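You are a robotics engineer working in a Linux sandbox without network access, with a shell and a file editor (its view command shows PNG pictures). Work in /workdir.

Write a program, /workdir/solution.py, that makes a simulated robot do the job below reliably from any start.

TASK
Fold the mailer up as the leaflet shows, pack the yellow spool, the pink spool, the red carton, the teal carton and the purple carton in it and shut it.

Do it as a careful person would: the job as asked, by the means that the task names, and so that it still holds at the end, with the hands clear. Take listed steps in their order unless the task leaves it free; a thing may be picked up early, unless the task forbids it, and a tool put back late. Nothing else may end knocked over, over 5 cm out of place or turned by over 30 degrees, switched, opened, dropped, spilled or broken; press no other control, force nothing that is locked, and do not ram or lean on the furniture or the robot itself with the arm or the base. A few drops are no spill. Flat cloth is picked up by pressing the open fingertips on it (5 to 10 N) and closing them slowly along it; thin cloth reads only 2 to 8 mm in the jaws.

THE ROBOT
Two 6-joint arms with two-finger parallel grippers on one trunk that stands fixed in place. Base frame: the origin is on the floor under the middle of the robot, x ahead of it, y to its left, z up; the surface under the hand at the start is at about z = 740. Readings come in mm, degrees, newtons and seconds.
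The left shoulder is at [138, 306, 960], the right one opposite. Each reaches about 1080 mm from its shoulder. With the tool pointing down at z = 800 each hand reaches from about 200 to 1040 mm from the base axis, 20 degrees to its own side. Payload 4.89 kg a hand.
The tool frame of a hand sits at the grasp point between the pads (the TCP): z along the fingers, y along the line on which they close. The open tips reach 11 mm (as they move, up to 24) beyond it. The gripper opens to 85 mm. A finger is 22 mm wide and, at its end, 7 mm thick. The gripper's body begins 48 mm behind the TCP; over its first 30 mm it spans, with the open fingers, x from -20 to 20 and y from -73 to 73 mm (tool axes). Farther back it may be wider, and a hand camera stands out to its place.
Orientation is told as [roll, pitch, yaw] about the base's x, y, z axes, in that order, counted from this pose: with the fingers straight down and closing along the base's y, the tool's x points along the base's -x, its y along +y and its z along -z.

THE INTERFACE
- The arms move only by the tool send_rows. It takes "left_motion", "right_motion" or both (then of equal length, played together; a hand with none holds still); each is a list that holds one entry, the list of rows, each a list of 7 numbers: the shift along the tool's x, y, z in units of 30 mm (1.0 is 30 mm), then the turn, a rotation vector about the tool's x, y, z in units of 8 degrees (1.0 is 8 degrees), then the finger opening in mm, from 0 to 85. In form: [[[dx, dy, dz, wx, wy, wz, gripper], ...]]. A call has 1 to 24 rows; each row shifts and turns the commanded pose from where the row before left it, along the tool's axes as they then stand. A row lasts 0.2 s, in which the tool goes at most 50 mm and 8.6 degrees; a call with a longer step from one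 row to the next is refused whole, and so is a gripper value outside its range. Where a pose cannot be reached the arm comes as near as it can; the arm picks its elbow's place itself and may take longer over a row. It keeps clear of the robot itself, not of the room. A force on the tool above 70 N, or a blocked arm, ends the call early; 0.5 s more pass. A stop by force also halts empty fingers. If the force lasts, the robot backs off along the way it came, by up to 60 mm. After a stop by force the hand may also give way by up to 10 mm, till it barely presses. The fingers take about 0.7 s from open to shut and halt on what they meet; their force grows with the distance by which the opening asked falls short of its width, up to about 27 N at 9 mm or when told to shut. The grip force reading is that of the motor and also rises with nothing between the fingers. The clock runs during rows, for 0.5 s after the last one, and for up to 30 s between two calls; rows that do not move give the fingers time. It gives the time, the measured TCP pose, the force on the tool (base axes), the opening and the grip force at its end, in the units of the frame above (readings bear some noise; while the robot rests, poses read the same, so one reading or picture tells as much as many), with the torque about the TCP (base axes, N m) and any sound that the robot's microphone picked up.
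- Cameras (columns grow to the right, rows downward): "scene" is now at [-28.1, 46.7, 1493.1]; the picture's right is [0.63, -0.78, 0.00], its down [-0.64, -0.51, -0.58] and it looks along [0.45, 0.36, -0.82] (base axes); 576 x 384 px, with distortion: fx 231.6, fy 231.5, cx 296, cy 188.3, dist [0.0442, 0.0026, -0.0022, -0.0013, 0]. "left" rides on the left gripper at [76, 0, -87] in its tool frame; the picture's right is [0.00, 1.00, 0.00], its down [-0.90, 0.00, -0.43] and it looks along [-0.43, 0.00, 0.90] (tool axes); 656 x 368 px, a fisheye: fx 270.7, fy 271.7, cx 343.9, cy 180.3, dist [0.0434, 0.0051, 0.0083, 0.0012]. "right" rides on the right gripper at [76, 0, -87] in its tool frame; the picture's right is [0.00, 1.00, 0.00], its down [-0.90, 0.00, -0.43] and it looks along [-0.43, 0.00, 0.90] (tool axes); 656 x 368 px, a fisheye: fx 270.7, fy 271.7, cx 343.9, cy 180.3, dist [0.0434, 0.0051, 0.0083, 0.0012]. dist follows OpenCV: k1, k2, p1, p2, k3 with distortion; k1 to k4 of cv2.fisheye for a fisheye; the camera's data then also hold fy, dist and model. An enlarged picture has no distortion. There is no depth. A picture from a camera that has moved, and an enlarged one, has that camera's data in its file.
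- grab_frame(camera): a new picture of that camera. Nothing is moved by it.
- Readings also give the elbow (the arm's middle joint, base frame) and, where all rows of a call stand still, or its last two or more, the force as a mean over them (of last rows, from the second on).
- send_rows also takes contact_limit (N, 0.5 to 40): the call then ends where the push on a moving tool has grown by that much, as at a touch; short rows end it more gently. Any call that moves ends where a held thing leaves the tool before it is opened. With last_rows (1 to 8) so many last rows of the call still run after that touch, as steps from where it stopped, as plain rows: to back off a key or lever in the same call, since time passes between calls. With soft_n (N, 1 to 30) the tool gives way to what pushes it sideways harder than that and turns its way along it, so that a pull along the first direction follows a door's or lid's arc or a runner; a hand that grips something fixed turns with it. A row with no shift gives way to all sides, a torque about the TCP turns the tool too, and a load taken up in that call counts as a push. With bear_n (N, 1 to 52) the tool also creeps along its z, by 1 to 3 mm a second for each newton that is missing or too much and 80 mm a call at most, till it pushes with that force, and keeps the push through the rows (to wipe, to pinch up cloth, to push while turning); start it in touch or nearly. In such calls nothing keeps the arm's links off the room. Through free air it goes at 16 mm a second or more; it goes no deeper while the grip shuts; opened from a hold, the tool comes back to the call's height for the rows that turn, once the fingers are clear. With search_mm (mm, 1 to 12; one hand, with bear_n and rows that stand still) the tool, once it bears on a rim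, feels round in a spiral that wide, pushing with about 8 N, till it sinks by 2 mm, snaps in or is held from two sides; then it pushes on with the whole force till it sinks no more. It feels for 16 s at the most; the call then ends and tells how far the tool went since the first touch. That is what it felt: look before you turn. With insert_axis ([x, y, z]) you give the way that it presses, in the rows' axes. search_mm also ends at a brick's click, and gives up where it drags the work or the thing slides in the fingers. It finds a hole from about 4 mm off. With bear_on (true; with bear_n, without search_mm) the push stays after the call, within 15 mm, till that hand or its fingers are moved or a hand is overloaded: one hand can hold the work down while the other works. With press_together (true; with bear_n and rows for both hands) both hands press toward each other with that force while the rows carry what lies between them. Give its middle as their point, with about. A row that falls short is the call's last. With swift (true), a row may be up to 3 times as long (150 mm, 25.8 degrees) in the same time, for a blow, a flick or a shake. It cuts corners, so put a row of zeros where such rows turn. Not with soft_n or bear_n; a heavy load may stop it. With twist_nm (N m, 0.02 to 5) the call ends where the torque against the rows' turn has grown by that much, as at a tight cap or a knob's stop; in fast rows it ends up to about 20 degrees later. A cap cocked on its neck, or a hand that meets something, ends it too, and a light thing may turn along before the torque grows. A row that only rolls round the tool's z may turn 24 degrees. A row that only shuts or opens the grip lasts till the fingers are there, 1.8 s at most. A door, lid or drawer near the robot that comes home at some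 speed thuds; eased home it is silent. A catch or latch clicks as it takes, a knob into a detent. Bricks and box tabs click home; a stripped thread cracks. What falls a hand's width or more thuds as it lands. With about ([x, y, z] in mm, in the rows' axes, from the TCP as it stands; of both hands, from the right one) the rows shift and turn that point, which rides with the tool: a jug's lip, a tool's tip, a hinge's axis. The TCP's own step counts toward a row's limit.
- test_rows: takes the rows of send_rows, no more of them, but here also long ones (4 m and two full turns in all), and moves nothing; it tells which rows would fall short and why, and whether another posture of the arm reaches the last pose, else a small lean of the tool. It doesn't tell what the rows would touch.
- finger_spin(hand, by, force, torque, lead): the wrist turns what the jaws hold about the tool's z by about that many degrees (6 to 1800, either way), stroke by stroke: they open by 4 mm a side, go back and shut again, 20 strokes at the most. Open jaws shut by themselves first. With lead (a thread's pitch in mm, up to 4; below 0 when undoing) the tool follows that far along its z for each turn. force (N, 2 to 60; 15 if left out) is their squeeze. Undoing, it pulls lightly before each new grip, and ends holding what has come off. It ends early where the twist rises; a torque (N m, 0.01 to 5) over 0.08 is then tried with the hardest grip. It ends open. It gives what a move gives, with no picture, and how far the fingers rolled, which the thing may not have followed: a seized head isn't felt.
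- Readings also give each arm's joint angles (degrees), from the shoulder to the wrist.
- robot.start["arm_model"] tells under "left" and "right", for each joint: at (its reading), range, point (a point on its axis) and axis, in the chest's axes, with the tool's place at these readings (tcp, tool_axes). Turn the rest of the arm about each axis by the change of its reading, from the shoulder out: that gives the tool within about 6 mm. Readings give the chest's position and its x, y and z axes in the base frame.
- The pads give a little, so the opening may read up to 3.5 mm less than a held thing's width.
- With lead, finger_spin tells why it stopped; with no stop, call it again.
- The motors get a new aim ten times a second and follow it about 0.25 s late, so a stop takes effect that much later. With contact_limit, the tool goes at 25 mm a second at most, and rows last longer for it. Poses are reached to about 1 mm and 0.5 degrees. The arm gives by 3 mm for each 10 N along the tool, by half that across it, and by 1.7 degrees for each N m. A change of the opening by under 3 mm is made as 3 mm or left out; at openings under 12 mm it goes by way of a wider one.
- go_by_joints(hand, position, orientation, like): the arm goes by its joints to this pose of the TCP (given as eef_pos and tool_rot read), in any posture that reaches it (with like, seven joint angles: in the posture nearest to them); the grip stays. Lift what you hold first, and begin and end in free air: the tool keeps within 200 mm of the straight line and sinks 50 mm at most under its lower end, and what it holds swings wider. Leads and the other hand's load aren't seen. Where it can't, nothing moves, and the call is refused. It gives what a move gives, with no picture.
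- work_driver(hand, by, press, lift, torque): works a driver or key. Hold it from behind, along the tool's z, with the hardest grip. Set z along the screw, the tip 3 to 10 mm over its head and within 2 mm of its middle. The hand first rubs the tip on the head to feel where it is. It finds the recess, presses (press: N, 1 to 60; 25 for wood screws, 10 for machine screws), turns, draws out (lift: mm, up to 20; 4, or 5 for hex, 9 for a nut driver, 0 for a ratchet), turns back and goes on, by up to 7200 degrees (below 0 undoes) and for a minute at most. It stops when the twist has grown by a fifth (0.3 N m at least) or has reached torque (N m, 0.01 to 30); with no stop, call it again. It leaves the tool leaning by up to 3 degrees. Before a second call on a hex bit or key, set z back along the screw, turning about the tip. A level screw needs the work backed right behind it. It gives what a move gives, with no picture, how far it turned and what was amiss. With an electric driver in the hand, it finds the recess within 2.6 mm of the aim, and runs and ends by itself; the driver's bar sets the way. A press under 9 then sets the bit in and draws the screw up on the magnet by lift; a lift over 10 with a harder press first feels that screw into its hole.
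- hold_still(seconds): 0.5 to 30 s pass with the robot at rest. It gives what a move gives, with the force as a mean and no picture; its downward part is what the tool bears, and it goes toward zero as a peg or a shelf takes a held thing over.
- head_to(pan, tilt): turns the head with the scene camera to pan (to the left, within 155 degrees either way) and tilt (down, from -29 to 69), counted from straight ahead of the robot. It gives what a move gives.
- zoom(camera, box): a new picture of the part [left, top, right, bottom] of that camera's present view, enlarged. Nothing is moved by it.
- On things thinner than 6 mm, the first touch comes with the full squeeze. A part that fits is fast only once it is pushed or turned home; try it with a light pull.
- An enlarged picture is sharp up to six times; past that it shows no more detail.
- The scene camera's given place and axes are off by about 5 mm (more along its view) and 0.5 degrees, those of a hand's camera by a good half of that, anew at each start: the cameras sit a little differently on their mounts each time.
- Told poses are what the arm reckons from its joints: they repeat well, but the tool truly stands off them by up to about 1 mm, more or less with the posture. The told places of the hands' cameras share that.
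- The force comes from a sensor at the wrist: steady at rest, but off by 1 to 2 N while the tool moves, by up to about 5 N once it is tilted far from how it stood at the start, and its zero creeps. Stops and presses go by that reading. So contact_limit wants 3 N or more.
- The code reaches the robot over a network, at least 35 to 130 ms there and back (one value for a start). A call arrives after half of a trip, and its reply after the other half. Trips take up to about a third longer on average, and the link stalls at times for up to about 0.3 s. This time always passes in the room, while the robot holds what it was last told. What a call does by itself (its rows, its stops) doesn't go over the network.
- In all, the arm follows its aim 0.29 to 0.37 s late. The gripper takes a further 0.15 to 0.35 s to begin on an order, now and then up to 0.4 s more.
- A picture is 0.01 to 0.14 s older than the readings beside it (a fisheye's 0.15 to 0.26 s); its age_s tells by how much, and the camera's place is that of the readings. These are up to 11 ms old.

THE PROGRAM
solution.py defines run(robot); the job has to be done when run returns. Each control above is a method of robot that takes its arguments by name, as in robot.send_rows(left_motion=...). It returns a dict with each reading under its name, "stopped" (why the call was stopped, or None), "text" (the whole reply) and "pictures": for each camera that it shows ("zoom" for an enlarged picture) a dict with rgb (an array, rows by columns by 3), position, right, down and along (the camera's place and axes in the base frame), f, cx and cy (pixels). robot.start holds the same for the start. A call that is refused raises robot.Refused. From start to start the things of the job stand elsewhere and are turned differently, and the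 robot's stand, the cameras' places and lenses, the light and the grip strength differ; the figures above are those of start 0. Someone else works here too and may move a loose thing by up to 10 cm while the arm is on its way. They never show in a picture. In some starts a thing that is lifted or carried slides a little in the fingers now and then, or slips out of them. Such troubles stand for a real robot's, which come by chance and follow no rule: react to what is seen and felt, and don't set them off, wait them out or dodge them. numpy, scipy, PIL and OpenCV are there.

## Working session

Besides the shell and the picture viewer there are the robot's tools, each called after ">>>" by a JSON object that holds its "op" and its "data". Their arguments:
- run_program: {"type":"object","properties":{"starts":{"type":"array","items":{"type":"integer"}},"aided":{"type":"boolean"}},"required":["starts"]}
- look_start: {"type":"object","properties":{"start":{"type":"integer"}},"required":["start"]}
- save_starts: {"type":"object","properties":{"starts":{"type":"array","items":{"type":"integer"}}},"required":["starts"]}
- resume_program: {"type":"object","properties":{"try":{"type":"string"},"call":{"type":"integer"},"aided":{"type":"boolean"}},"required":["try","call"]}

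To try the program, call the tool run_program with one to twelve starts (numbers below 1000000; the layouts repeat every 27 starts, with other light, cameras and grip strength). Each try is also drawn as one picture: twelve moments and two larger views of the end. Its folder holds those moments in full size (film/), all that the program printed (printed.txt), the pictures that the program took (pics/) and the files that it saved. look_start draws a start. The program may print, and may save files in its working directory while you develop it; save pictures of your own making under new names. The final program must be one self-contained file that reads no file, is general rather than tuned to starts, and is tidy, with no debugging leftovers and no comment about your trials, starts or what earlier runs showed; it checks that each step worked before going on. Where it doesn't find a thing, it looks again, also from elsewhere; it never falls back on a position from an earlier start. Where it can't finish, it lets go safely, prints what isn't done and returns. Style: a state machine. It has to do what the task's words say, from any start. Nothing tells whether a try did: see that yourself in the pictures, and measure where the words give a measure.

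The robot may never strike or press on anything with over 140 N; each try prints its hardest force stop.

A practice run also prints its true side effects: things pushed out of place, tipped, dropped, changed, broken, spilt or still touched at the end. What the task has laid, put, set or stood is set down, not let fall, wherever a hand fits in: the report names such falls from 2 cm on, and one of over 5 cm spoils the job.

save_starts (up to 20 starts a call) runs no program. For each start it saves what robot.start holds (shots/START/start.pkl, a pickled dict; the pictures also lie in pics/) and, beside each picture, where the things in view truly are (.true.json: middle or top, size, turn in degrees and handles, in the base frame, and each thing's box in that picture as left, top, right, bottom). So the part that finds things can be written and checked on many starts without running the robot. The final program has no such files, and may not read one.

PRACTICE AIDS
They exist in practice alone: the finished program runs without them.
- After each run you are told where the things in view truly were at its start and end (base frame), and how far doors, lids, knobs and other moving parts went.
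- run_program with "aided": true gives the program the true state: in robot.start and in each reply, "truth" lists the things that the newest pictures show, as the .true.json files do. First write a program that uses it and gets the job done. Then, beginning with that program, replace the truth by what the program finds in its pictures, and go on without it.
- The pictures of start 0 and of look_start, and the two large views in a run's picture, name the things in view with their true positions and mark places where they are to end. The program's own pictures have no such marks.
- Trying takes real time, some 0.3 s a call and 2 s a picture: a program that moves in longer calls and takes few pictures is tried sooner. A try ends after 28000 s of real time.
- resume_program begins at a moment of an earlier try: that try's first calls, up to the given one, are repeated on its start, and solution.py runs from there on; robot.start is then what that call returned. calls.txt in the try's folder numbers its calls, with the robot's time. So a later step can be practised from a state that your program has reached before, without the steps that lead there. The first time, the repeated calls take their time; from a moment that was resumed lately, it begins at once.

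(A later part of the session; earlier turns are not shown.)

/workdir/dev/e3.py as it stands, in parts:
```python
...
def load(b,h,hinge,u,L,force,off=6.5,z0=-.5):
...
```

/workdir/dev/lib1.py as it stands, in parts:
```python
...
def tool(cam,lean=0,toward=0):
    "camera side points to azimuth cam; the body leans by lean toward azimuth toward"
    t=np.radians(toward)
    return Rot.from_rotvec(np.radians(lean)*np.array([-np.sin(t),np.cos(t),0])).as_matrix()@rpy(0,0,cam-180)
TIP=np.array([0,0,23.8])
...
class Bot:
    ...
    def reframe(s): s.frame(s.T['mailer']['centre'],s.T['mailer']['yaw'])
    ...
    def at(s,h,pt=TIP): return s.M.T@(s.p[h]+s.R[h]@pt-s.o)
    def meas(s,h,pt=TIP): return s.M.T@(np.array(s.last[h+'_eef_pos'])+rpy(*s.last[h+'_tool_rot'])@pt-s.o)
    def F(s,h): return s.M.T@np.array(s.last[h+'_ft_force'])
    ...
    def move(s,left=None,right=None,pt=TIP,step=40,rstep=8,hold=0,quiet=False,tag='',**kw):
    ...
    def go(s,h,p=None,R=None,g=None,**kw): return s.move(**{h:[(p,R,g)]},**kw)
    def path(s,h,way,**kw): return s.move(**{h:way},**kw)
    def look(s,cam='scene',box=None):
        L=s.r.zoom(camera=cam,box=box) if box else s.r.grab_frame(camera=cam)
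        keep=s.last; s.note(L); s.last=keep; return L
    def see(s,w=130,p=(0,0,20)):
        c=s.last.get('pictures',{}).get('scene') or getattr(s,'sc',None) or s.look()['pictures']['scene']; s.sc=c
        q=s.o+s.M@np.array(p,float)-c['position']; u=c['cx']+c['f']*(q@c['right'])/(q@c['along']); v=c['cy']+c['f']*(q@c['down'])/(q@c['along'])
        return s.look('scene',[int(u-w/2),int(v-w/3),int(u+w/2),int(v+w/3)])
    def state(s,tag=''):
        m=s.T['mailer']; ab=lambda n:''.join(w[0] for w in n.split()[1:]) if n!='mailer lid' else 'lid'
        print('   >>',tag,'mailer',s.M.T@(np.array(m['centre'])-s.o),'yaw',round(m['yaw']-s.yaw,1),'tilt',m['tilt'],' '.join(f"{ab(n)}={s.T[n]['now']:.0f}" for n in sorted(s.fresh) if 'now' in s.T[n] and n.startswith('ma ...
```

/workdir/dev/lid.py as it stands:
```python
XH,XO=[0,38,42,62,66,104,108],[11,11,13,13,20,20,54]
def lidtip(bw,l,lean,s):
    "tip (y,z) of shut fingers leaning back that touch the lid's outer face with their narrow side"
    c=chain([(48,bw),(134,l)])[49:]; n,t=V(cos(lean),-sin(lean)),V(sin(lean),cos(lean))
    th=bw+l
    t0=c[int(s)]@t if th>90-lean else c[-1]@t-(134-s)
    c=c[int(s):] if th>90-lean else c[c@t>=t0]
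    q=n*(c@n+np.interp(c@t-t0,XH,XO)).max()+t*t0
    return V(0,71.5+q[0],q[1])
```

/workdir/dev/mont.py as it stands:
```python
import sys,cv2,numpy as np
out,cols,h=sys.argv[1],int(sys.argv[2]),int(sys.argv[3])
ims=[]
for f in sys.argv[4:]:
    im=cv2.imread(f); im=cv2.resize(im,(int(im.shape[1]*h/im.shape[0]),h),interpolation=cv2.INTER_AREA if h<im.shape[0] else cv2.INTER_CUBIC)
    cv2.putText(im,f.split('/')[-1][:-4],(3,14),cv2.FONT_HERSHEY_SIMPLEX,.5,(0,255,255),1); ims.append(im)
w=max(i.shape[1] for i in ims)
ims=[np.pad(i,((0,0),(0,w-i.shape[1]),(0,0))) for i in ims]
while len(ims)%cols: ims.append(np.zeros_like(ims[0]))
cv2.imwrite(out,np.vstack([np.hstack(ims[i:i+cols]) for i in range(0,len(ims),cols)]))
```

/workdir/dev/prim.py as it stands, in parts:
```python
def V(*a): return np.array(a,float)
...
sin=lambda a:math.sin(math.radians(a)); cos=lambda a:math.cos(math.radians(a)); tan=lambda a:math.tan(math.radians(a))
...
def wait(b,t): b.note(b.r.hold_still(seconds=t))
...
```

```bash
cd /workdir; cat runs/041_start14/printed.txt | tail -60; ls runs/041_start14/pics | tail -20; cat dev/kin.py; cat dev/lay.py
```

```text
hold 283.8s l cmd[-49.4   0.   -0.1] got[-49.6  -0.1   4.4] F[-0.7 -1.7 13.1] w0.0 
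ear1,1 288.1s r cmd[74.3 34.7 24. ] got[74.4 35.8 23.2] F[-0.6  0.8 -0.3] w0.0 
   >>  mailer [0. 0. 1.] yaw 0.0 tilt 0 bw=0 fw=89 iw=85 lbe=82 lfe=90 ls=90 rbe=161 rs=90 wt=94
   >> released mailer [0. 0. 1.] yaw 0.0 tilt 0 bw=0 fw=89 iw=85 lbe=82 lfe=90 ls=90 rbe=94 rs=90 wt=94
hold 300.4s r cmd[49.4 -0.  -0.1] got[50.2  1.1  4.2] F[-1.1 -1.3 10.4] w0.0 
ear-1,1 304.7s l cmd[-74.3  34.7  24. ] got[-74.6  34.2  24.1] F[0.3 0.7 0.1] w0.0 
   >>  mailer [0. 0. 2.] yaw 0.0 tilt 0 fw=89 iw=85 lbe=163 lfe=90 ls=90 rbe=94 rfe=90 rs=90 wt=94
   >> released mailer [ 1.  -0.1  2. ] yaw 0.0 tilt 0 bw=0 fw=89 iw=85 lbe=95 ls=90 rbe=94 rfe=90 rs=90 wt=94
   >>  mailer [ 1.  -0.1  1. ] yaw 0.0 tilt 0 bw=0 fw=89 iw=85 lbe=95 ls=90 rbe=94 rfe=90 rs=90 wt=94
hold 318.7s l cmd[-91.5 -71.   46.5] got[-92.  -69.9  51.3] F[-3.3 -1.3 15.2] w0.0 
grip 322.9s r cmd[ 40.  252.5  10. ] got[ 40.8 253.4  12.3] F[ 0.5 -0.4  4.9] w2.9 
   >>  mailer [0. 0. 2.] yaw 0.0 tilt 0 fw=90 iw=85 lbe=95 lfe=90 ls=90 lid=0 lf=90 rlw=93 wt=94
lid 325.4s r cmd[ 40.  208.3 126.6] got[ 41.  209.5 127.1] F[0.5 1.2 0.1] w2.9 
   >>  mailer [0. 0. 3.] yaw 0.0 tilt 1 fw=90 iw=85 lbe=95 lfe=90 ls=90 lid=15 lf=66 rlw=93 wt=94
lid 328.6s r cmd[ 40.   53.1 189.3] got[ 41.3  54.3 189.8] F[-0.2 -1.1  0.5] w2.9 
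   >>  mailer [0. 0. 2.] yaw 0.0 tilt 0 fw=90 iw=85 lfe=90 llw=93 ls=90 lid=10 lf=36 rlw=93 wt=94
   >>  mailer [0. 0. 2.] yaw 0.0 tilt 0 fw=90 iw=85 lbe=95 lfe=90 ls=90 lid=0 lf=50 rlw=93 wt=94
 340.9s r cmd[ 35. 255. 200.] got[ 36.  255.8 200.7] F[ 0.2 -0.3 -0.2] w0.0 
   >>  mailer [0. 0. 2.] yaw 0.0 tilt 0 fw=90 iw=85 lbe=95 lfe=90 ls=90 lf=50 rfe=90 rlw=93 wt=94
(90, 8, 102) 347.8s r cmd[ 35.   69.8 150.7] got[ 35.8  71.5 151.5] F[ 0.5  1.1 -0.3] w0.0 
   >>  mailer [0. 0. 2.] yaw 0.0 tilt 0 fw=90 iw=85 lfe=90 llw=93 ls=90 lid=6 lf=50 rlw=93 wt=94
(90, 50, 100, 15) 350.4s r cmd[ 35.    6.9 114.9] got[ 36.8  11.1 119.9] F[3.2 7.5 7.5] w0.0 
   >>  mailer [ 2.8 -3.2  1. ] yaw -2.0 tilt 0 fw=89 iw=85 lfe=90 llw=93 ls=90 lid=49 lf=38 rlw=92 wt=94
(90, 70, 100, 15) 352.1s r cmd[ 35.  -11.   85.1] got[35.8 -9.4 88.5] F[ 1.8 -0.2  5.5] w0.0 
   >>  mailer [ 4.7 -6.3  1. ] yaw -5.0 tilt 0 fw=90 lfe=90 llw=95 ls=91 lid=72 lf=-48 rlw=95 rs=91 wt=94
   >>  mailer [ 4.7 -6.3  1. ] yaw -5.0 tilt 0 fw=90 lfe=90 llw=95 ls=91 lid=72 lf=-48 rlw=94 rs=91 wt=94
 354.1s l cmd[ -45. -110.   62.] got[ -44.4 -110.    61.9] F[-0.1  0.4  0.5] w0.0 
   >>  mailer [ 7.  -0.4  1. ] yaw -13.0 tilt 0 fw=89 iw=85 lfe=90 lid=70 lf=-7 rfe=90 rlw=93 rs=91 wt=94
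 355.6s l cmd[-45. -99.  62.] got[-44.6 -99.3  61.8] F[ 0.6 -0.4  0.5] w0.0 
   >>  mailer [ 7.  -0.4  1. ] yaw -13.0 tilt 0 fw=89 iw=85 lfe=90 lid=70 lf=-7 rfe=90 rlw=93 rs=91 wt=94
[0.  0.  1.3]
 356.9s l cmd[-45. -90.  57.] got[-44.6 -90.1  57.6] F[-0.4 -1.4  1. ] w0.0 
   >>  mailer [8.1 1.6 1. ] yaw -13.0 tilt 0 fw=89 iw=85 lfe=90 lid=70 lf=-8 rfe=90 rlw=92 rs=91 wt=94
[0.9 1.3 0.9]
 358.2s l cmd[-45.  -80.   55.5] got[-45.5 -80.7  55.6] F[-1.1 -1.4  1. ] w0.0 
   >>  mailer [11.4  7.4  1. ] yaw -17.0 tilt 0 fw=89 iw=85 lfe=90 lid=72 lf=-13 rfe=90 rlw=92 rs=91 wt=94
[1.  1.1 1.4]
 359.5s l cmd[-45.  -70.5  55.5] got[-44.5 -70.8  55.9] F[-1.2 -1.8  1. ] w0.0 
   >>  mailer [15.8 14.2  1. ] yaw -20.0 tilt 0 fw=89 iw=85 lfe=90 lid=74 lf=-20 rfe=90 rlw=92 rs=91 wt=94
[0.8 1.  1.3]
 360.9s l cmd[-45.  -70.5  55.5] got[-44.5 -70.9  55.6] F[-0.8 -1.5 -0.3] w0.0 
 360.9s r cmd[ 35.  -13.5  77.7] got[ 35.9 -12.1  79.7] F[0.3 1.3 2.4] w0.0 
   >>  mailer [17.8 15.1  1. ] yaw -22.0 tilt 0 fw=89 iw=85 lfe=90 lid=76 lf=-25 rfe=90 rlw=92 rs=91 wt=94
 362.2s l cmd[-45.  -78.   55.5] got[-44.9 -77.9  55.6] F[-0.5  0.   0.5] w0.0 
 362.2s r cmd[ 35.  -15.   71.8] got[ 35.7 -13.5  73. ] F[ 0.3 -0.   1.5] w0.0 
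   >>  mailer [17.8 15.1  1. ] yaw -22.0 tilt 0 fw=89 iw=85 lfe=90 lid=79 lf=-7 rfe=90 rlw=92 rs=91 wt=94
 363.5s l cmd[-45.  -90.   55.5] got[-44.5 -89.6  55.9] F[0.  0.5 0.4] w0.0 
 363.5s r cmd[ 35.  -16.3  64.9] got[ 35.6 -15.4  66. ] F[-0.7  0.5  1. ] w0.0 
   >>  mailer [17.8 15.1  1. ] yaw -22.0 tilt 0 fw=89 iw=85 lfe=90 lid=82 lf=-7 rfe=90 rlw=92 rs=91 wt=94
 366.0s r cmd[ 35.  -17.3  56.2] got[ 35.7 -16.4  57.8] F[-0.  -0.3  1.1] w0.0 
   >>  mailer [17.8 15.1  1. ] yaw -22.0 tilt 0 bw=90 fw=89 iw=85 lid=86 lf=-7 rfe=90 rlw=92 rs=91 wt=94
 367.3s r cmd[ 35.  -17.5  49.3] got[ 35.6 -16.1  52.7] F[ 0.6 -1.3  7. ] w0.0 
   >>  mailer [17.8 15.1  1. ] yaw -22.0 tilt 0 bw=90 fw=89 iw=85 lid=89 lf=-7 rfe=90 rlw=92 rs=91 wt=94
 368.4s r cmd[ 35.  -17.4  45.8] got[ 35.6 -16.   52.1] F[ 1.6 -2.  14.5] w0.0 
   >>  mailer [17.8 15.1  1. ] yaw -22.0 tilt 0 fw=90 iw=85 lid=89 lf=-13 rbe=90 rfe=90 rlw=92 rs=91 wt=94
 370.1s r cmd[ 35.  -17.4  60.8] got[ 35.8 -16.   61.6] F[ 0.4 -0.4  0.6] w0.0 
   >>  mailer [17.8 15.1  1. ] yaw -22.0 tilt 0 fw=89 iw=85 lid=85 lf=-7 rbe=90 rfe=90 rlw=92 rs=91 wt=94
 372.3s r cmd[135.  -17.4 195.8] got[135.1 -16.4 196.9] F[-0.2 -0.5 -0.2] w0.0 
   >>  mailer [20.7 11.9  1. ] yaw -23.0 tilt 0 fw=89 iw=85 lfe=90 ls=91 lid=51 lf=-6 rfe=90 rlw=92 wt=94
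   >>  mailer [20.7 11.9  1. ] yaw -23.0 tilt 0 fw=89 iw=85 lfe=90 ls=91 lid=51 lf=-6 rfe=90 rlw=92 wt=94
158_scene.json
158_scene.png
171_scene.json
171_scene.png
188_scene.json
188_scene.png
201_scene.json
201_scene.png
202_zoom.json
202_zoom.png
207_zoom.json
207_zoom.png
209_left.json
209_left.png
224_zoom.json
224_zoom.png
227_zoom.json
227_zoom.png
228_left.json
228_left.png
LIM=np.array([[-170,170],[-95,112],[2,164],[-66,273],[-170,170],[-175,175]],float)
def ik(h,p,R):
    "joint angles (6) and key points for TCP poses p (...,3), R (...,3,3)"
    m=np.array([1,1 if h=='left' else -1,1.]); p=np.asarray(p,float)*m; x=R[...,0]*m; z=R[...,2]*m
    B=np.array([60,420,960.]); W=p-242*z; d=W-B; r=np.hypot(d[...,0],d[...,1])
    q1=-np.arctan2(d[...,1],d[...,0])-np.arcsin(np.clip(134/r,-1,1)); o=np.zeros_like(q1); up=np.array([0,0,1.])
    f=np.stack([np.cos(q1),-np.sin(q1),o],-1); n=np.stack([np.sin(q1),np.cos(q1),o],-1)
    dot=lambda a,b:(a*b).sum(-1)
    q5=np.arccos(-dot(z,n)); a=np.cross(z,n); a/=np.linalg.norm(a,axis=-1,keepdims=True)
    P=W-100*a; u,v=dot(P-B,f),P[...,2]-B[2]; c=(u*u+v*v-425**2-392**2)/(2*425*392)
    q3=np.arccos(np.clip(c,-1,1)); q2=np.arctan2(u,v)-np.arctan2(392*np.sin(q3),425+392*np.cos(q3))
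    q4=q2+q3+np.pi/2-np.arctan2(dot(a,f),a[...,2]); q6=np.arctan2(dot(np.cross(-a,x),-z),dot(-a,x))
    E=B+425*(f*np.sin(q2)[...,None]+up*np.cos(q2)[...,None])
    pts=dict(S=B-138*n,E1=E-138*n,E2=E-7*n,W1=P+127*n,W2=P,W3=W,T=p)
    return np.degrees(np.stack([q1,q2,q3,q4,q5,q6],-1)),{k:v*m for k,v in pts.items()}
def hand_balls(g):
    t,k=-33.1+math.sqrt(57.2**2-(g/2-5.5)**2),60+14*g/85
    b=[(0,s*y,z,r) for s in(1,-1) for y,z,r in((g/2+4,t-11,12),(g/2+7,t-32,15),(k*.4+g*.32,t-55,17),(k-19,t-84+g*.25,20),(20,-90,27))]
    return np.array(b+[(0,0,-65,24),(0,0,-118,42),(0,0,-155,42),(0,0,-195,42),(80,0,-102,30),(45,0,-120,22),(-38,0,-105,28)],float)
def balls(h,p,R,g):
    "joint angles and spheres (...,n,4) of an arm"
    q,k=ik(h,p,R); hb=hand_balls(g); c=[np.asarray(p)[...,None,:]+hb[:,:3]@np.swapaxes(R,-1,-2)]; r=[hb[:,3]]
    for a,b,ts,rad in(('T','W3',(1,1.12),44),('W3','W2',(.5,1,1.15),44),('W2','W1',(-.15,.5,1,1.12),44),('W1','E2',np.linspace(.12,1,7),50),('E1','S',np.linspace(0,.8,6),65)):
        ts=np.array(ts)[:,None]; c.append(k[a][...,None,:]*(1-ts)+k[b][...,None,:]*ts); r.append(np.full(len(ts),rad))
    c=np.concatenate(c,-2); return q,np.concatenate([c,np.broadcast_to(np.concatenate(r)[:,None],c.shape[:-1]+(1,))],-1)
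def gap(A,B):
    A,B=A.reshape(-1,4),B.reshape(-1,4)
    return (np.linalg.norm(A[:,None,:3]-B[None,:,:3],axis=-1)-A[:,None,3]-B[None,:,3]).min()
def margin(q): return np.minimum(q-LIM[:,0],LIM[:,1]-q).min()
import json,glob,numpy as np
def layout(k):
    T={}
    for f in glob.glob(f'/workdir/shots/{k}/pics/*.true.json'):
        for t in json.load(open(f))['things']: T[t['name']]=t
    return T
if __name__=='__main__':
  for k in range(27):
    T=layout(k); m=T['mailer']; o=np.array(m['centre'][:2]); a=np.radians(m['yaw']); M=np.array([[np.cos(a),-np.sin(a)],[np.sin(a),np.cos(a)]])
    W=lambda x,y:(o+M@[x,y]).round().astype(int); Bf=lambda p:(M.T@(np.array(p[:2])-o)).round().astype(int)
    l=T.get('leaflet')
    print(k,o.astype(int),int(m['yaw']),'front',W(0,-172),'flap',W(0,293),'leaf',l and (Bf(l['centre']),int(l['yaw']-m['yaw'])),*[Bf(T[n]['centre']) if n in T else None for n in('yellow spool','pink spool','red carton','teal carton','purple carton')])
```

```bash
cd /workdir; python3 -c "
import json,glob
for f in sorted(glob.glob('shots/14/pics/*.true.json'))[:3]:
    print(f); 
    for t in json.load(open(f)): print('  ',t)
" | cut -c1-330 | head -70
```

```text
shots/14/pics/000_left.true.json
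   time_s
   things
shots/14/pics/000_right.true.json
   time_s
   things
shots/14/pics/000_scene.true.json
   time_s
   things
```

```bash
cd /workdir
cat > dev/e23.py <<'E'
def run(robot):
    b=Bot(robot,(433,31),-87); b.look(); b.reframe(); b.g['left']=b.g['right']=0; b.state()
    b.p['left']=b.p['left']-Z*4.8
    Rb=tool(-90,25,-90); E=V(-11,0,23.8)
    p=b.meas('left'); b.path('left',[(p+Z*15,),((0,-70,70),Rb)],quiet=True)
    b.go('left',(0,-69,47),step=5,hold=1,tag='hold'); b.state()
    A=lambda bw,l,s:(lidtip(bw,l,0,s),tool(90))
    b.path('right',[((0,260,200),),((0,260,55),)],hold=1,quiet=True)
    for seg in([(28,0,98),(35,0,98),(45,0,96),(55,0,93),(65,3,88),(75,6,82),(83,8,76),(90,8,70)],[(90,18,65),(90,28,62),(90,36,60),(90,43,60)]):
        b.path('right',[A(*x) for x in seg],step=15,hold=1,tag=str(seg[-1])); b.state()
    b.see(150,(0,0,50)); b.state()
    p=b.meas('left'); b.path('left',[(p+V(0,0,6),),((0,-115,75),)],hold=1); b.state()
    b.path('right',[A(90,l,60) for l in(50,57,63,68)],step=15,hold=1); b.state(); b.see(150,(0,0,50)); b.state(); b.look('left'); b.state()
    def B(l,th,d):
        return V(0,71.5-133*sin(l)-d*cos(th)-1.5*sin(th),49.5+133*cos(l)-d*sin(th)+1.5*cos(th))
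    b.path('left',[(V(0,-100,100),),(B(68,15,35),)],pt=E,hold=1,step=15); b.state()
    for th,d in((30,34),(45,32),(60,30),(72,28.5),(85,27)):
        b.go('left',B(68,th,d),pt=E,step=6,hold=1,tag=f'th{th}'); b.state(); print(b.F('right'),b.meas('right'))
    b.see(150,(0,0,50)); b.state()
    for l,th,d in((72,88,27),(75,90,25)):
        b.move(left=[(B(l,th,d),)],right=[A(90,l+1,60)],pt={'left':E,'right':TIP},step=4,hold=1); b.state()
        if b.F('right')[2]>25: return
    b.move(left=[(b.at('left',E)+V(0,-10,0),)],right=[A(90,80,60)],pt={'left':E,'right':TIP},step=4,hold=1); b.state(); b.look('left'); b.state()
    b.go('left',(-30,-130,90),quiet=True)
    for l in(85,91,96):
        b.path('right',[A(90,l,60)],step=4,hold=1); b.state()
        if b.F('right')[2]>25: break
    p=b.at('right'); b.go('right',p+Z*15,step=5,hold=2); b.state()
    b.path('right',[((0,-45,70),),((0,-45,47),)],step=8,hold=2); b.state()
    b.go('right',(0,-45,70),step=5,hold=2); b.state()
    b.go('right',V(150,0,200),hold=2); b.see(150,(0,0,50)); b.state(); wait(b,30); b.see(150,(0,0,50)); b.state(); b.look('left')
E
dev/mk dev/prim.py dev/prim2.py dev/lid.py dev/e23.py
```

```text
10:20:55
```

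>>> {"op": "resume_program", "data": {"try": "041_start14", "call": 168, "aided": true}}

```text
start 14: the program ran to its end; ended at 416 s after 35 calls; force stops 0; side effects: none; picture: runs/042_start14/film.png
truly, at the start (base frame, mm): mailer middle [426.0, 31.0, 741.0], turned -87.0 degrees; yellow spool middle [546.0, 274.0, 748.0], turned 2.0 degrees; mailer inside top [428.0, 31.0, 743.0], turned -87.0 degrees; pink spool middle [309.0, 229.0, 748.0], turned -6.0 degrees; red carton middle [454.0, -235.0, 748.0], turned -16.0 degrees; teal carton middle [366.0, -307.0, 748.0], turned 8.0 degrees; purple carton middle [548.0, -317.0, 748.0], turned 27.0 degrees; leaflet middle [776.0, 353.0, 873.0], turned -92.0 degrees; mailer left lid wing middle [609.0, 155.0, 741.0], turned to 0.0 degrees (shut 90.0, open 0.0); mailer left back ear middle [515.0, 161.0, 741.0], turned to 0.0 degrees (shut 90.0, open 0.0); mailer left side middle [420.0, 156.0, 741.0], turned to 0.0 degrees (shut 90.0, open 0.0); mailer lid middle [612.0, 40.0, 741.0], turned to -0.0 degrees (shut 90.0, open 0.0); mailer back wall middle [522.0, 35.0, 741.0], turned to -0.0 degrees (shut 90.0, open 0.0); mailer lid flap middle [698.0, 44.0, 741.0], turned to 0.0 degrees (shut 90.0, open 0.0); red bead pot middle [515.0, 510.0, 753.0], turned -90.0 degrees; mailer left front ear middle [322.0, 151.0, 741.0], turned to -0.0 degrees (shut 90.0, open 0.0)
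truly, at the end (base frame, mm): mailer middle [267.0, 20.0, 741.0], turned -87.0 degrees; yellow spool middle [546.0, 274.0, 748.0], turned 2.0 degrees; mailer inside top [269.0, 21.0, 743.0], turned -87.0 degrees; pink spool middle [309.0, 229.0, 748.0], turned -6.0 degrees; red carton middle [454.0, -235.0, 748.0], turned -16.0 degrees; teal carton middle [366.0, -307.0, 748.0], turned 8.0 degrees; purple carton middle [548.0, -317.0, 748.0], turned 27.0 degrees; mailer lid middle [378.0, 26.0, 843.0], turned to 38.1 degrees (shut 90.0, open 0.0); mailer left lid wing middle [355.0, 121.0, 847.0], turned to 93.0 degrees (shut 90.0, open 0.0); mailer left back ear middle [329.0, 98.0, 765.0], turned to 94.3 degrees (shut 90.0, open 0.0); mailer lid flap middle [370.0, 26.0, 923.0], turned to 50.1 degrees (shut 90.0, open 0.0); mailer left side middle [262.0, 122.0, 766.0], turned to 90.0 degrees (shut 90.0, open 0.0); mailer back wall middle [355.0, 25.0, 759.0], turned to 46.6 degrees (shut 90.0, open 0.0); mailer wall top middle [199.0, 17.0, 789.0], turned to 93.9 degrees (shut 90.0, open 0.0); mailer inner wall middle [202.0, 17.0, 765.0], turned to 85.3 degrees (shut 90.0, open 0.0); mailer front wall middle [195.0, 17.0, 766.0], turned to 89.4 degrees (shut 90.0, open 0.0)
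truly, parts that move: mailer left lid wing turns from 90 (shut) to 0 (open) degrees: 0 at the start, 0 to 93.1 on the way, 93 at the end; mailer left back ear turns from 90 (shut) to 0 (open) degrees: 0 at the start, 0 to 162.7 on the way, 94.3 at the end; mailer left side turns from 90 (shut) to 0 (open) degrees: 0 at the start, 0 to 90 on the way, 90 at the end; mailer lid turns from 90 (shut) to 0 (open) degrees: -0 at the start, -0 to 75.8 on the way, 38.1 at the end; mailer back wall turns from 90 (shut) to 0 (open) degrees: -0 at the start, -0 to 90.7 on the way, 46.6 at the end; mailer lid flap turns from 90 (shut) to 0 (open) degrees: 0 at the start, 0 to 90.3 on the way, 50.1 at the end; mailer left front ear turns from 90 (shut) to 0 (open) degrees: -0 at the start, -0 to -0 on the way, -0 at the end; mailer right lid wing turns from 90 (shut) to 0 (open) degrees: 8.9 at the start, 8.9 to 159.5 on the way, 92.5 at the end
 1. ] yaw 0.0 tilt 0 bw=67 fw=89 iw=85 lbe=94 llw=93 lid=29 lf=78 rlw=92 wt=94
[-0.7  1.   3.7] [-0.9 28.4 74.7]
   >>  mailer [ -0.7 -71.1   1. ] yaw 0.0 tilt 0 bw=67 fw=89 iw=85 lbe=94 llw=93 lid=29 lf=78 rlw=92 wt=94
 367.5s l cmd[  0.  -57.4  63.7] got[  0.  -58.4  63.3] F[-1.1  1.1  0. ] w0.0 
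 367.5s r cmd[-0.  25.6 68.5] got[-1.2 27.2 71.9] F[0.2 2.  7. ] w0.0 
   >>  mailer [ -0.8 -73.1   1. ] yaw 0.0 tilt 0 bw=66 fw=89 iw=85 lbe=94 llw=93 lid=30 lf=84 rlw=92 wt=94
 368.8s l cmd[ -0.  -58.5  58.9] got[  0.3 -59.5  58.4] F[-1.1  1.3  0.6] w0.0 
 368.8s r cmd[-0.  24.6 65.5] got[-1.4 27.8 71.1] F[ 1.3  4.2 11.5] w0.0 
   >>  mailer [ -0.8 -73.1   1. ] yaw 0.0 tilt 0 bw=65 fw=89 iw=85 lbe=94 llw=93 lid=31 lf=85 rlw=92 wt=94
 370.4s l cmd[ -0.  -68.5  58.9] got[  0.1 -69.6  58.3] F[-1.5  1.1 -0.5] w0.0 
 370.4s r cmd[-0.  23.7 61.4] got[-1.2 26.5 66.2] F[ 1.7  3.4 10.7] w0.0 
   >>  mailer [ -0.3 -82.1   1. ] yaw 0.0 tilt 0 bw=55 fw=89 iw=85 lbe=94 llw=93 lid=41 lf=86 rlw=92 wt=94
   >>  mailer [ -0.3 -82.1   1. ] yaw 0.0 tilt 0 bw=55 fw=89 iw=85 lbe=94 llw=93 lid=41 lf=86 rlw=92 wt=94
 372.9s r cmd[-0.  22.9 56.2] got[-1.6 24.6 59.9] F[0.7 3.1 7.4] w0.0 
   >>  mailer [ -0.8 -91.1   1. ] yaw 0.0 tilt 0 bw=43 fw=89 iw=85 lbe=94 llw=93 lid=53 lf=86 rlw=92 wt=94
 374.2s r cmd[ 0.  22.5 50. ] got[-1.1 24.1 52.5] F[0.2 2.7 5.3] w0.0 
   >>  mailer [ -0.1 -98.1   9. ] yaw 0.0 tilt 6 bw=37 fw=89 iw=85 lbe=94 llw=93 lid=65 lf=85 rlw=92 wt=94
 375.5s r cmd[ 0.  22.7 44.7] got[-1.4 23.9 47.2] F[-0.2  2.1  4.8] w0.0 
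   >>  mailer [ -1.2 -99.1  18. ] yaw 0.0 tilt 13 bw=37 fw=89 iw=85 lbe=94 llw=93 lid=72 lf=84 rbe=94 wt=94
 377.2s r cmd[ 0.  22.7 59.7] got[-1.4 23.1 61. ] F[-0.1  0.3  1.9] w0.0 
   >>  mailer [  -1.3 -102.1    2. ] yaw 0.0 tilt 0 bw=37 fw=89 iw=85 lbe=94 llw=93 lid=57 lf=78 rlw=92 wt=94
 380.8s r cmd[ -0. -45.  47.] got[ -1.4 -44.1  49.2] F[-0.   1.9  4.5] w0.0 
   >>  mailer [  -0.6 -165.2   18. ] yaw 0.0 tilt 13 bw=37 iw=85 lbe=94 llw=93 ls=90 lid=76 lf=73 rbe=94 wt=94
 382.9s r cmd[ -0. -45.  70.] got[ -0.9 -44.1  70.2] F[-0.4  0.2  0.7] w0.0 
   >>  mailer [  -0.8 -167.2    1. ] yaw 0.0 tilt 0 bw=43 lbe=94 llw=93 ls=90 lid=53 lf=60 rbe=94 rlw=92 wt=94
 385.2s r cmd[150.   0. 200.] got[149.3   0.2 200.1] F[-0.4 -0.1 -0.5] w0.0 
   >>  mailer [   0.2 -167.2    1. ] yaw 0.0 tilt 0 bw=47 fw=89 iw=85 lbe=94 llw=93 ls=90 lid=38 lf=50 wt=94
   >>  mailer [   0.2 -167.2    1. ] yaw 0.0 tilt 0 bw=47 fw=89 iw=85 lbe=94 llw=93 ls=90 lid=38 lf=50 wt=94
```

```bash
cd /workdir; dev/pr; ls runs/042_start14/pics | tail -20
```

```text
   >>  mailer [0. 0. 2.] yaw 0.0 tilt 0 bw=40 fw=90 iw=85 lbe=95 ls=90 lid=0 lf=50 rlw=93 wt=94
hold 345.2s l cmd[  0. -69.  47.] got[  0.1 -70.4  50.5] F[-2.7 -0.3 10.5] w0.0 
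   >>  mailer [0. 0. 1.] yaw 0.0 tilt 0 bw=40 fw=89 iw=85 lbe=95 ls=90 lf=50 rbe=94 rs=90 wt=94
(90, 8, 70) 351.9s r cmd[  0.   74.2 119. ] got[ -0.5  75.6 119.5] F[-0.2  1.4  0.5] w0.0 
   >>  mailer [0. 0. 2.] yaw 0.0 tilt 0 bw=90 fw=89 iw=85 llw=93 lid=7 lf=50 rlw=93 rs=90 wt=94
(90, 43, 60) 353.7s r cmd[ 0.  42.7 94.4] got[-0.8 43.5 95.7] F[1.1 1.3 2.4] w0.0 
   >>  mailer [0. 0. 1.] yaw 0.0 tilt 0 bw=91 fw=89 iw=85 lbe=95 llw=93 lid=41 lf=50 rlw=93 wt=94
   >>  mailer [0. 0. 1.] yaw 0.0 tilt 0 bw=91 fw=89 lbe=95 llw=93 lid=41 lf=50 rbe=94 rlw=93 wt=94
 355.5s l cmd[   0. -115.   75.] got[   0.3 -115.7   74.4] F[-0.8  1.1 -0.6] w0.0 
   >>  mailer [  0.  -38.1   2. ] yaw 0.0 tilt 0 bw=80 fw=89 lbe=94 llw=93 lid=25 lf=50 rbe=94 rlw=92 wt=94
 357.2s r cmd[ 0.  27.4 73.4] got[-0.9 28.9 75.4] F[-0.3  2.2  5.1] w0.0 
   >>  mailer [  0.3 -70.1   1. ] yaw 0.0 tilt 0 bw=67 fw=89 lbe=94 llw=93 lid=29 lf=77 rbe=94 rlw=92 rs=90 wt=94
   >>  mailer [  0.3 -70.1   1. ] yaw 0.0 tilt 0 bw=67 fw=89 lbe=94 llw=93 lid=29 lf=77 rbe=94 rlw=92 rs=90 wt=94
   >>  mailer [  0.3 -70.1   1. ] yaw 0.0 tilt 0 bw=67 fw=89 iw=85 lbe=94 llw=93 lid=29 lf=77 rlw=92 wt=94
 359.2s l cmd[ -0.  -86.   91.7] got[  0.2 -86.8  91.4] F[-1.3  0.6  0. ] w0.0 
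   >>  mailer [  0.3 -71.1   1. ] yaw 0.0 tilt 0 bw=67 fw=89 iw=85 lbe=94 llw=93 lid=29 lf=77 rlw=92 wt=94
th30 360.5s l cmd[ -0.  -82.   83.6] got[  0.4 -82.5  83.2] F[-0.9  0.7  0. ] w0.0 
   >>  mailer [  0.3 -71.1   1. ] yaw 0.0 tilt 0 bw=67 fw=89 iw=85 lbe=94 llw=93 lid=29 lf=77 rlw=92 wt=94
[-0.4  1.6  4.8] [-0.9 28.6 75.1]
th45 361.9s l cmd[ -0.  -75.5  77.8] got[  0.2 -76.1  76.9] F[-1.3  1.   0. ] w0.0 
   >>  mailer [  0.3 -71.1   1. ] yaw 0.0 tilt 0 bw=67 fw=89 iw=85 lbe=94 llw=93 lid=29 lf=78 rlw=92 wt=94
[-0.2  1.4  4.1] [-0.9 28.5 75. ]
th60 363.2s l cmd[ -0.  -68.1  74.1] got[  0.2 -68.7  73.5] F[-1.5  0.9 -0.5] w0.0 
   >>  mailer [ -0.7 -71.1   1. ] yaw 0.0 tilt 0 bw=67 fw=89 iw=85 lbe=94 llw=93 lid=29 lf=78 rlw=92 wt=94
[-0.5  1.3  4.1] [-0.9 28.5 74.9]
th72 364.5s l cmd[  0.  -62.   72.7] 
10:24:58
207_scene.json
207_scene.png
213_scene.json
213_scene.png
214_zoom.json
214_zoom.png
217_zoom.json
217_zoom.png
218_left.json
218_left.png
225_zoom.json
225_zoom.png
229_left.json
229_left.png
239_zoom.json
239_zoom.png
242_zoom.json
242_zoom.png
243_left.json
243_left.png
```

```bash
cd /workdir
cat > dev/e23.py <<'E'
def run(robot):
    b=Bot(robot,(433,31),-87); b.look(); b.reframe(); b.g['left']=b.g['right']=0; b.state()
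    b.p['left']=b.p['left']-Z*4.8
    Rb=tool(180,22,200); E=V(0,0,23.8)
    p=b.meas('left'); b.path('left',[(p+Z*15,),((-94,-70,72),Rb)],quiet=True)
    b.go('left',(-93,-68.5,49.5),step=5,hold=1,tag='hold'); b.state()
    X=V(-20,0,0); A=lambda bw,l,s:(X+lidtip(bw,l,0,s),tool(90))
    b.path('right',[((-20,260,200),),((-20,260,55),)],hold=1,quiet=True)
    for seg in([(28,0,98),(35,0,98),(45,0,96),(55,0,93),(65,3,88),(75,6,82),(83,8,76),(90,8,70),(90,18,65),(90,28,62),(90,36,58),(90,43,55)],[(90,50,55),(90,57,55),(90,64,55)]):
        b.path('right',[A(*x) for x in seg],step=15,hold=1,tag=str(seg[-1])); b.state()
    b.see(150,(0,0,50)); b.state()
    p=b.meas('left'); b.path('left',[(p+V(-1,0,3),),(p+V(-10,-5,8),),((-110,-125,80),)],hold=1,step=8); b.state()
    b.path('right',[A(90,l,55) for l in(69,)],step=15,hold=1); b.state(); b.see(150,(0,0,50)); b.state()
    def B(l,th,d):
        return X+V(0,71.5-133*sin(l)-d*cos(th)-1.5*sin(th),49.5+133*cos(l)-d*sin(th)+1.5*cos(th))
    Rb=tool(180,30,-90); ys=np.sign((Rb@V(0,1,0))[1]); E=V(0,6.5*ys,23.8)
    b.path('left',[(V(-60,-115,100),Rb),(V(-20,-100,100),),(B(68,15,35),)],pt=E,hold=1,step=25); b.state()
    for th,d in((30,34),(45,32),(60,30),(72,28.5),(85,27)):
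        b.go('left',B(68,th,d),pt=E,step=6,hold=1,tag=f'th{th}'); b.state(); print(b.F('right'),b.meas('right'))
    b.see(150,(0,0,50)); b.state()
    for l,th,d in((72,88,27),(75,90,25)):
        b.move(left=[(B(l,th,d),)],right=[A(90,l+3,55)],pt={'left':E,'right':TIP},step=4,hold=1); b.state()
        if b.F('right')[2]>25: return
    b.move(left=[(b.at('left',E)+V(0,-10,0),)],right=[A(90,82,55)],pt={'left':E,'right':TIP},step=4,hold=1); b.state(); b.look('left'); b.state()
    b.go('left',(-30,-130,90),quiet=True)
    for l in(88,96):
        b.path('right',[A(90,l,55)],step=4,hold=1); b.state()
        if b.F('right')[2]>25: break
    p=b.at('right'); b.go('right',p+Z*15,step=5,hold=2); b.state()
    b.path('right',[((0,-45,75),),((0,-45,47),)],step=8,hold=2); b.state()
    b.go('right',(0,-45,70),step=5,hold=2); b.state()
    b.go('right',V(150,0,200),hold=2); b.see(150,(0,0,50)); b.state(); wait(b,30); b.see(150,(0,0,50)); b.state(); b.look('left')
E
dev/mk dev/prim.py dev/prim2.py dev/lid.py dev/e23.py
```

```text
10:25:54
```

>>> {"op": "resume_program", "data": {"try": "041_start14", "call": 168, "aided": true}}

```text
start 14: the program ran to its end; ended at 419 s after 33 calls; force stops 0; side effects: none; picture: runs/043_start14/film.png
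truly, at the start (base frame, mm): mailer middle [426.0, 31.0, 741.0], turned -87.0 degrees; yellow spool middle [546.0, 274.0, 748.0], turned 2.0 degrees; mailer inside top [428.0, 31.0, 743.0], turned -87.0 degrees; pink spool middle [309.0, 229.0, 748.0], turned -6.0 degrees; red carton middle [454.0, -235.0, 748.0], turned -16.0 degrees; teal carton middle [366.0, -307.0, 748.0], turned 8.0 degrees; purple carton middle [548.0, -317.0, 748.0], turned 27.0 degrees; leaflet middle [776.0, 353.0, 873.0], turned -92.0 degrees; mailer left lid wing middle [609.0, 155.0, 741.0], turned to 0.0 degrees (shut 90.0, open 0.0); mailer left back ear middle [515.0, 161.0, 741.0], turned to 0.0 degrees (shut 90.0, open 0.0); mailer left side middle [420.0, 156.0, 741.0], turned to 0.0 degrees (shut 90.0, open 0.0); mailer lid middle [612.0, 40.0, 741.0], turned to -0.0 degrees (shut 90.0, open 0.0); mailer back wall middle [522.0, 35.0, 741.0], turned to -0.0 degrees (shut 90.0, open 0.0); mailer lid flap middle [698.0, 44.0, 741.0], turned to 0.0 degrees (shut 90.0, open 0.0); red bead pot middle [515.0, 510.0, 753.0], turned -90.0 degrees; mailer left front ear middle [322.0, 151.0, 741.0], turned to -0.0 degrees (shut 90.0, open 0.0)
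truly, at the end (base frame, mm): yellow spool middle [546.0, 274.0, 748.0], turned 2.0 degrees; mailer inside top [434.0, 29.0, 743.0], turned -87.0 degrees; pink spool middle [309.0, 229.0, 748.0], turned -6.0 degrees; red carton middle [454.0, -235.0, 748.0], turned -16.0 degrees; teal carton middle [366.0, -307.0, 748.0], turned 8.0 degrees; purple carton middle [548.0, -317.0, 748.0], turned 27.0 degrees; mailer wall top middle [364.0, 25.0, 789.0], turned to 93.9 degrees (shut 90.0, open 0.0); mailer front wall middle [361.0, 25.0, 766.0], turned to 89.4 degrees (shut 90.0, open 0.0); mailer inner wall middle [368.0, 25.0, 765.0], turned to 85.4 degrees (shut 90.0, open 0.0); mailer lid flap middle [372.0, 26.0, 763.0], turned to 84.2 degrees (shut 90.0, open 0.0); mailer lid middle [440.0, 29.0, 786.0], turned to 95.3 degrees (shut 90.0, open 0.0); mailer left side middle [428.0, 130.0, 766.0], turned to 90.0 degrees (shut 90.0, open 0.0); mailer left lid wing middle [433.0, 125.0, 768.0], turned to 92.0 degrees (shut 90.0, open 0.0); mailer right lid wing middle [442.0, -68.0, 768.0], turned to 91.5 degrees (shut 90.0, open 0.0); mailer right side middle [438.0, -73.0, 766.0], turned to 89.9 degrees (shut 90.0, open 0.0); mailer left back ear middle [497.0, 106.0, 765.0], turned to 89.4 degrees (shut 90.0, open 0.0)
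truly, parts that move: mailer left lid wing turns from 90 (shut) to 0 (open) degrees: 0 at the start, 0 to 93.1 on the way, 92 at the end; mailer left back ear turns from 90 (shut) to 0 (open) degrees: 0 at the start, 0 to 94.7 on the way, 89.4 at the end; mailer left side turns from 90 (shut) to 0 (open) degrees: 0 at the start, 0 to 90 on the way, 90 at the end; mailer lid turns from 90 (shut) to 0 (open) degrees: -0 at the start, -0 to 95.3 on the way, 95.3 at the end; mailer back wall turns from 90 (shut) to 0 (open) degrees: -0 at the start, -0 to 90.7 on the way, 87.5 at the end; mailer lid flap turns from 90 (shut) to 0 (open) degrees: 0 at the start, 0 to 97.5 on the way, 84.2 at the end; mailer left front ear turns from 90 (shut) to 0 (open) degrees: -0 at the start, -0 to -0 on the way, -0 at the end; mailer wall top turns from 90 (shut) to 0 (open) degrees: 93.9 at the start, 93.9 to 93.9 on the way, 93.9 at the end
93 ls=90 lid=68 lf=87 wt=94
[0.2 3.1 2.5] [-20.8  33.3  72. ]
th85 369.1s l cmd[-20.  -55.7  72.6] got[-19.4 -58.   71.8] F[-2.2 -3.2 -0.6] w0.0 
   >>  mailer [0. 0. 1.] yaw 0.0 tilt 0 bw=89 fw=89 iw=85 lbe=95 llw=93 ls=90 lid=67 lf=97 wt=94
[0.3 4.6 3.8] [-20.8  33.8  72.9]
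   >>  mailer [0. 0. 1.] yaw 0.0 tilt 0 bw=89 fw=89 iw=85 lbe=95 llw=93 ls=90 lid=67 lf=98 wt=94
 370.8s l cmd[-20.  -57.4  63.7] got[-19.7 -59.6  62.5] F[-1.5 -3.8 -1.5] w0.0 
 370.8s r cmd[-20.   29.8  65.2] got[-21.   32.1  68.2] F[-0.3  4.8  5.4] w0.0 
   >>  mailer [0. 0. 1.] yaw 0.0 tilt 0 bw=89 fw=89 iw=85 lbe=95 llw=93 ls=90 lid=73 lf=97 wt=94
 372.1s l cmd[-20.  -58.5  58.9] got[-19.8 -60.4  56.7] F[-1.1 -3.3 -1.4] w0.0 
 372.1s r cmd[-20.   29.   62.4] got[-20.9  31.4  65.6] F[-0.2  4.4  6.3] w0.0 
   >>  mailer [0. 0. 1.] yaw 0.0 tilt 0 bw=89 fw=89 iw=85 lbe=95 llw=93 ls=90 lid=75 lf=97 wt=94
 373.6s l cmd[-20.  -68.5  58.9] got[-19.6 -69.3  58. ] F[-1.6  0.9 -0.9] w0.0 
 373.6s r cmd[-20.   28.2  58.6] got[-20.6  29.2  60.4] F[-0.2  1.7  4. ] w0.0 
   >>  mailer [-0.1 -1.   1. ] yaw 0.0 tilt 0 bw=89 fw=89 iw=85 lbe=95 llw=93 ls=90 lid=81 lf=95 wt=94
   >>  mailer [-0.1 -1.   1. ] yaw 0.0 tilt 0 bw=89 fw=89 iw=85 lbe=95 llw=93 ls=90 lid=81 lf=95 rbe=94 wt=94
 376.2s r cmd[-20.   27.6  52.9] got[-20.7  27.8  53.7] F[-0.3 -0.2  3.3] w0.0 
   >>  mailer [-0.1 -2.   1. ] yaw 0.0 tilt 0 bw=87 fw=89 iw=85 lbe=89 llw=92 ls=90 lid=90 lf=89 rbe=89 wt=94
 377.6s r cmd[-20.   27.6  45.2] got[-20.9  27.9  48.9] F[ 0.9 -2.2  8.6] w0.0 
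   >>  mailer [-0.1 -2.   1. ] yaw 0.0 tilt 0 bw=88 fw=89 iw=85 lbe=89 llw=92 ls=90 lid=95 lf=84 rbe=89 wt=94
 379.3s r cmd[-20.   27.6  60.2] got[-20.6  28.6  60.4] F[ 0.   0.1 -0.3] w0.0 
   >>  mailer [-0.1 -1.   1. ] yaw 0.0 tilt 0 bw=88 fw=89 iw=85 lbe=89 llw=92 ls=90 lid=95 lf=84 rbe=89 wt=94
 383.2s r cmd[ -0. -45.  47.] got[ -0.9 -44.5  47.4] F[-0.1  0.5 -0.1] w0.0 
   >>  mailer [-0.1 -1.   1. ] yaw 0.0 tilt 0 bw=88 fw=89 iw=85 llw=92 ls=90 lid=95 lf=84 rlw=92 rs=90 wt=94
 385.4s r cmd[ -0. -45.  70.] got[ -0.8 -45.2  70.1] F[-0.3 -0.1 -0.6] w0.0 
   >>  mailer [-0.1 -1.   1. ] yaw 0.0 tilt 0 bw=88 fw=89 iw=85 llw=92 ls=90 lid=95 lf=84 rlw=92 rs=90 wt=94
 387.7s r cmd[150.   0. 200.] got[149.8   0.  200.1] F[-0.2  0.  -0.1] w0.0 
   >>  mailer [-0.1 -1.   1. ] yaw 0.0 tilt 0 fw=89 iw=85 llw=92 ls=90 lid=95 lf=84 rbe=89 rlw=92 rs=90 wt=94
   >>  mailer [-0.1 -1.   1. ] yaw 0.0 tilt 0 fw=89 iw=85 llw=92 ls=90 lid=95 lf=84 rbe=89 rlw=92 rs=90 wt=94
```

```bash
cd /workdir; dev/pr; ls runs/043_start14/pics | tail -20 | grep png
```

```text
   >>  mailer [0. 0. 2.] yaw 0.0 tilt 0 bw=40 fw=90 iw=85 lbe=95 ls=90 lid=0 lf=50 rlw=93 wt=94
hold 346.6s l cmd[-93.  -68.5  49.5] got[-92.5 -69.5  53. ] F[-0.3 -1.9 12.5] w0.0 
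   >>  mailer [0. 0. 2.] yaw 0.0 tilt 0 bw=40 fw=89 iw=85 lbe=95 ls=90 lid=0 lf=50 rlw=93 wt=94
(90, 43, 55) 354.2s r cmd[-20.   46.1  90.7] got[-20.6  46.4  92.3] F[0.3 1.3 3.4] w0.0 
   >>  mailer [0. 0. 1.] yaw 0.0 tilt 0 bw=91 fw=89 iw=85 lbe=95 llw=93 ls=90 lid=40 lf=50 wt=94
(90, 64, 55) 355.8s r cmd[-20.   33.7  75. ] got[-20.6  34.3  76.1] F[-0.2  0.7  1.8] w0.0 
   >>  mailer [0. 0. 2.] yaw 0.0 tilt 0 bw=91 fw=89 iw=85 lbe=95 llw=93 ls=90 lid=62 lf=50 wt=94
   >>  mailer [0. 0. 2.] yaw 0.0 tilt 0 bw=91 fw=89 iw=85 lbe=95 llw=93 ls=90 lid=61 lf=50 wt=94
 358.9s l cmd[-110. -125.   80.] got[-109.8 -126.3   79.7] F[0.4 0.4 0.2] w0.0 
   >>  mailer [-0.1 -1.   1. ] yaw 0.0 tilt 0 bw=91 iw=85 lbe=95 llw=93 ls=90 lid=61 lf=50 rbe=94 wt=94
 360.1s r cmd[-20.   31.7  70.6] got[-21.   32.6  71.8] F[0.  0.5 2.5] w0.0 
   >>  mailer [-0.1 -1.   1. ] yaw 0.0 tilt 0 bw=91 iw=85 lbe=95 llw=93 ls=90 lid=66 lf=50 rbe=94 wt=94
   >>  mailer [-0.1 -1.   1. ] yaw 0.0 tilt 0 bw=91 iw=85 lbe=95 llw=93 ls=90 lid=66 lf=50 rbe=94 wt=94
 362.5s l cmd[-20.  -86.   91.7] got[-19.6 -86.9  90.4] F[-1.   0.6 -0.2] w0.0 
   >>  mailer [-0.1 -1.   1. ] yaw 0.0 tilt 0 bw=91 fw=89 iw=85 lbe=95 llw=93 ls=90 lid=66 lf=50 wt=94
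th30 363.9s l cmd[-20.  -82.   83.6] got[-19.4 -83.   82.6] F[-1.4  0.3 -0.1] w0.0 
   >>  mailer [-0.1 -1.   1. ] yaw 0.0 tilt 0 bw=91 fw=89 iw=85 lbe=95 llw=93 ls=90 lid=67 lf=55 wt=94
[-0.3  0.4  1.4] [-20.6  32.8  71.2]
th45 365.2s l cmd[-20.  -75.5  77.8] got[-19.5 -76.3  76.8] F[-1.6 -0.3  0.1] w0.0 
   >>  mailer [0. 0. 1.] yaw 0.0 tilt 0 bw=90 fw=89 iw=85 lbe=95 llw=93 ls=90 lid=67 lf=67 wt=94
[-0.   1.4  1. ] [-20.6  33.   71.2]
th60 366.5s l cmd[-20.  -68.1  74.1] got[-19.6 -69.8  73.3] F[-1.6 -2.2
10:27:37
207_zoom.png
208_scene.png
214_scene.png
215_zoom.png
218_zoom.png
225_zoom.png
229_left.png
238_zoom.png
241_zoom.png
242_left.png
```

```bash
cd /workdir
cd runs/043_start14/pics; python3 ../../../dev/mont.py /workdir/dev/m.png 3 330 215_zoom.png 218_zoom.png 225_zoom.png 229_left.png 241_zoom.png 242_left.png
```

```text
(no output)
```

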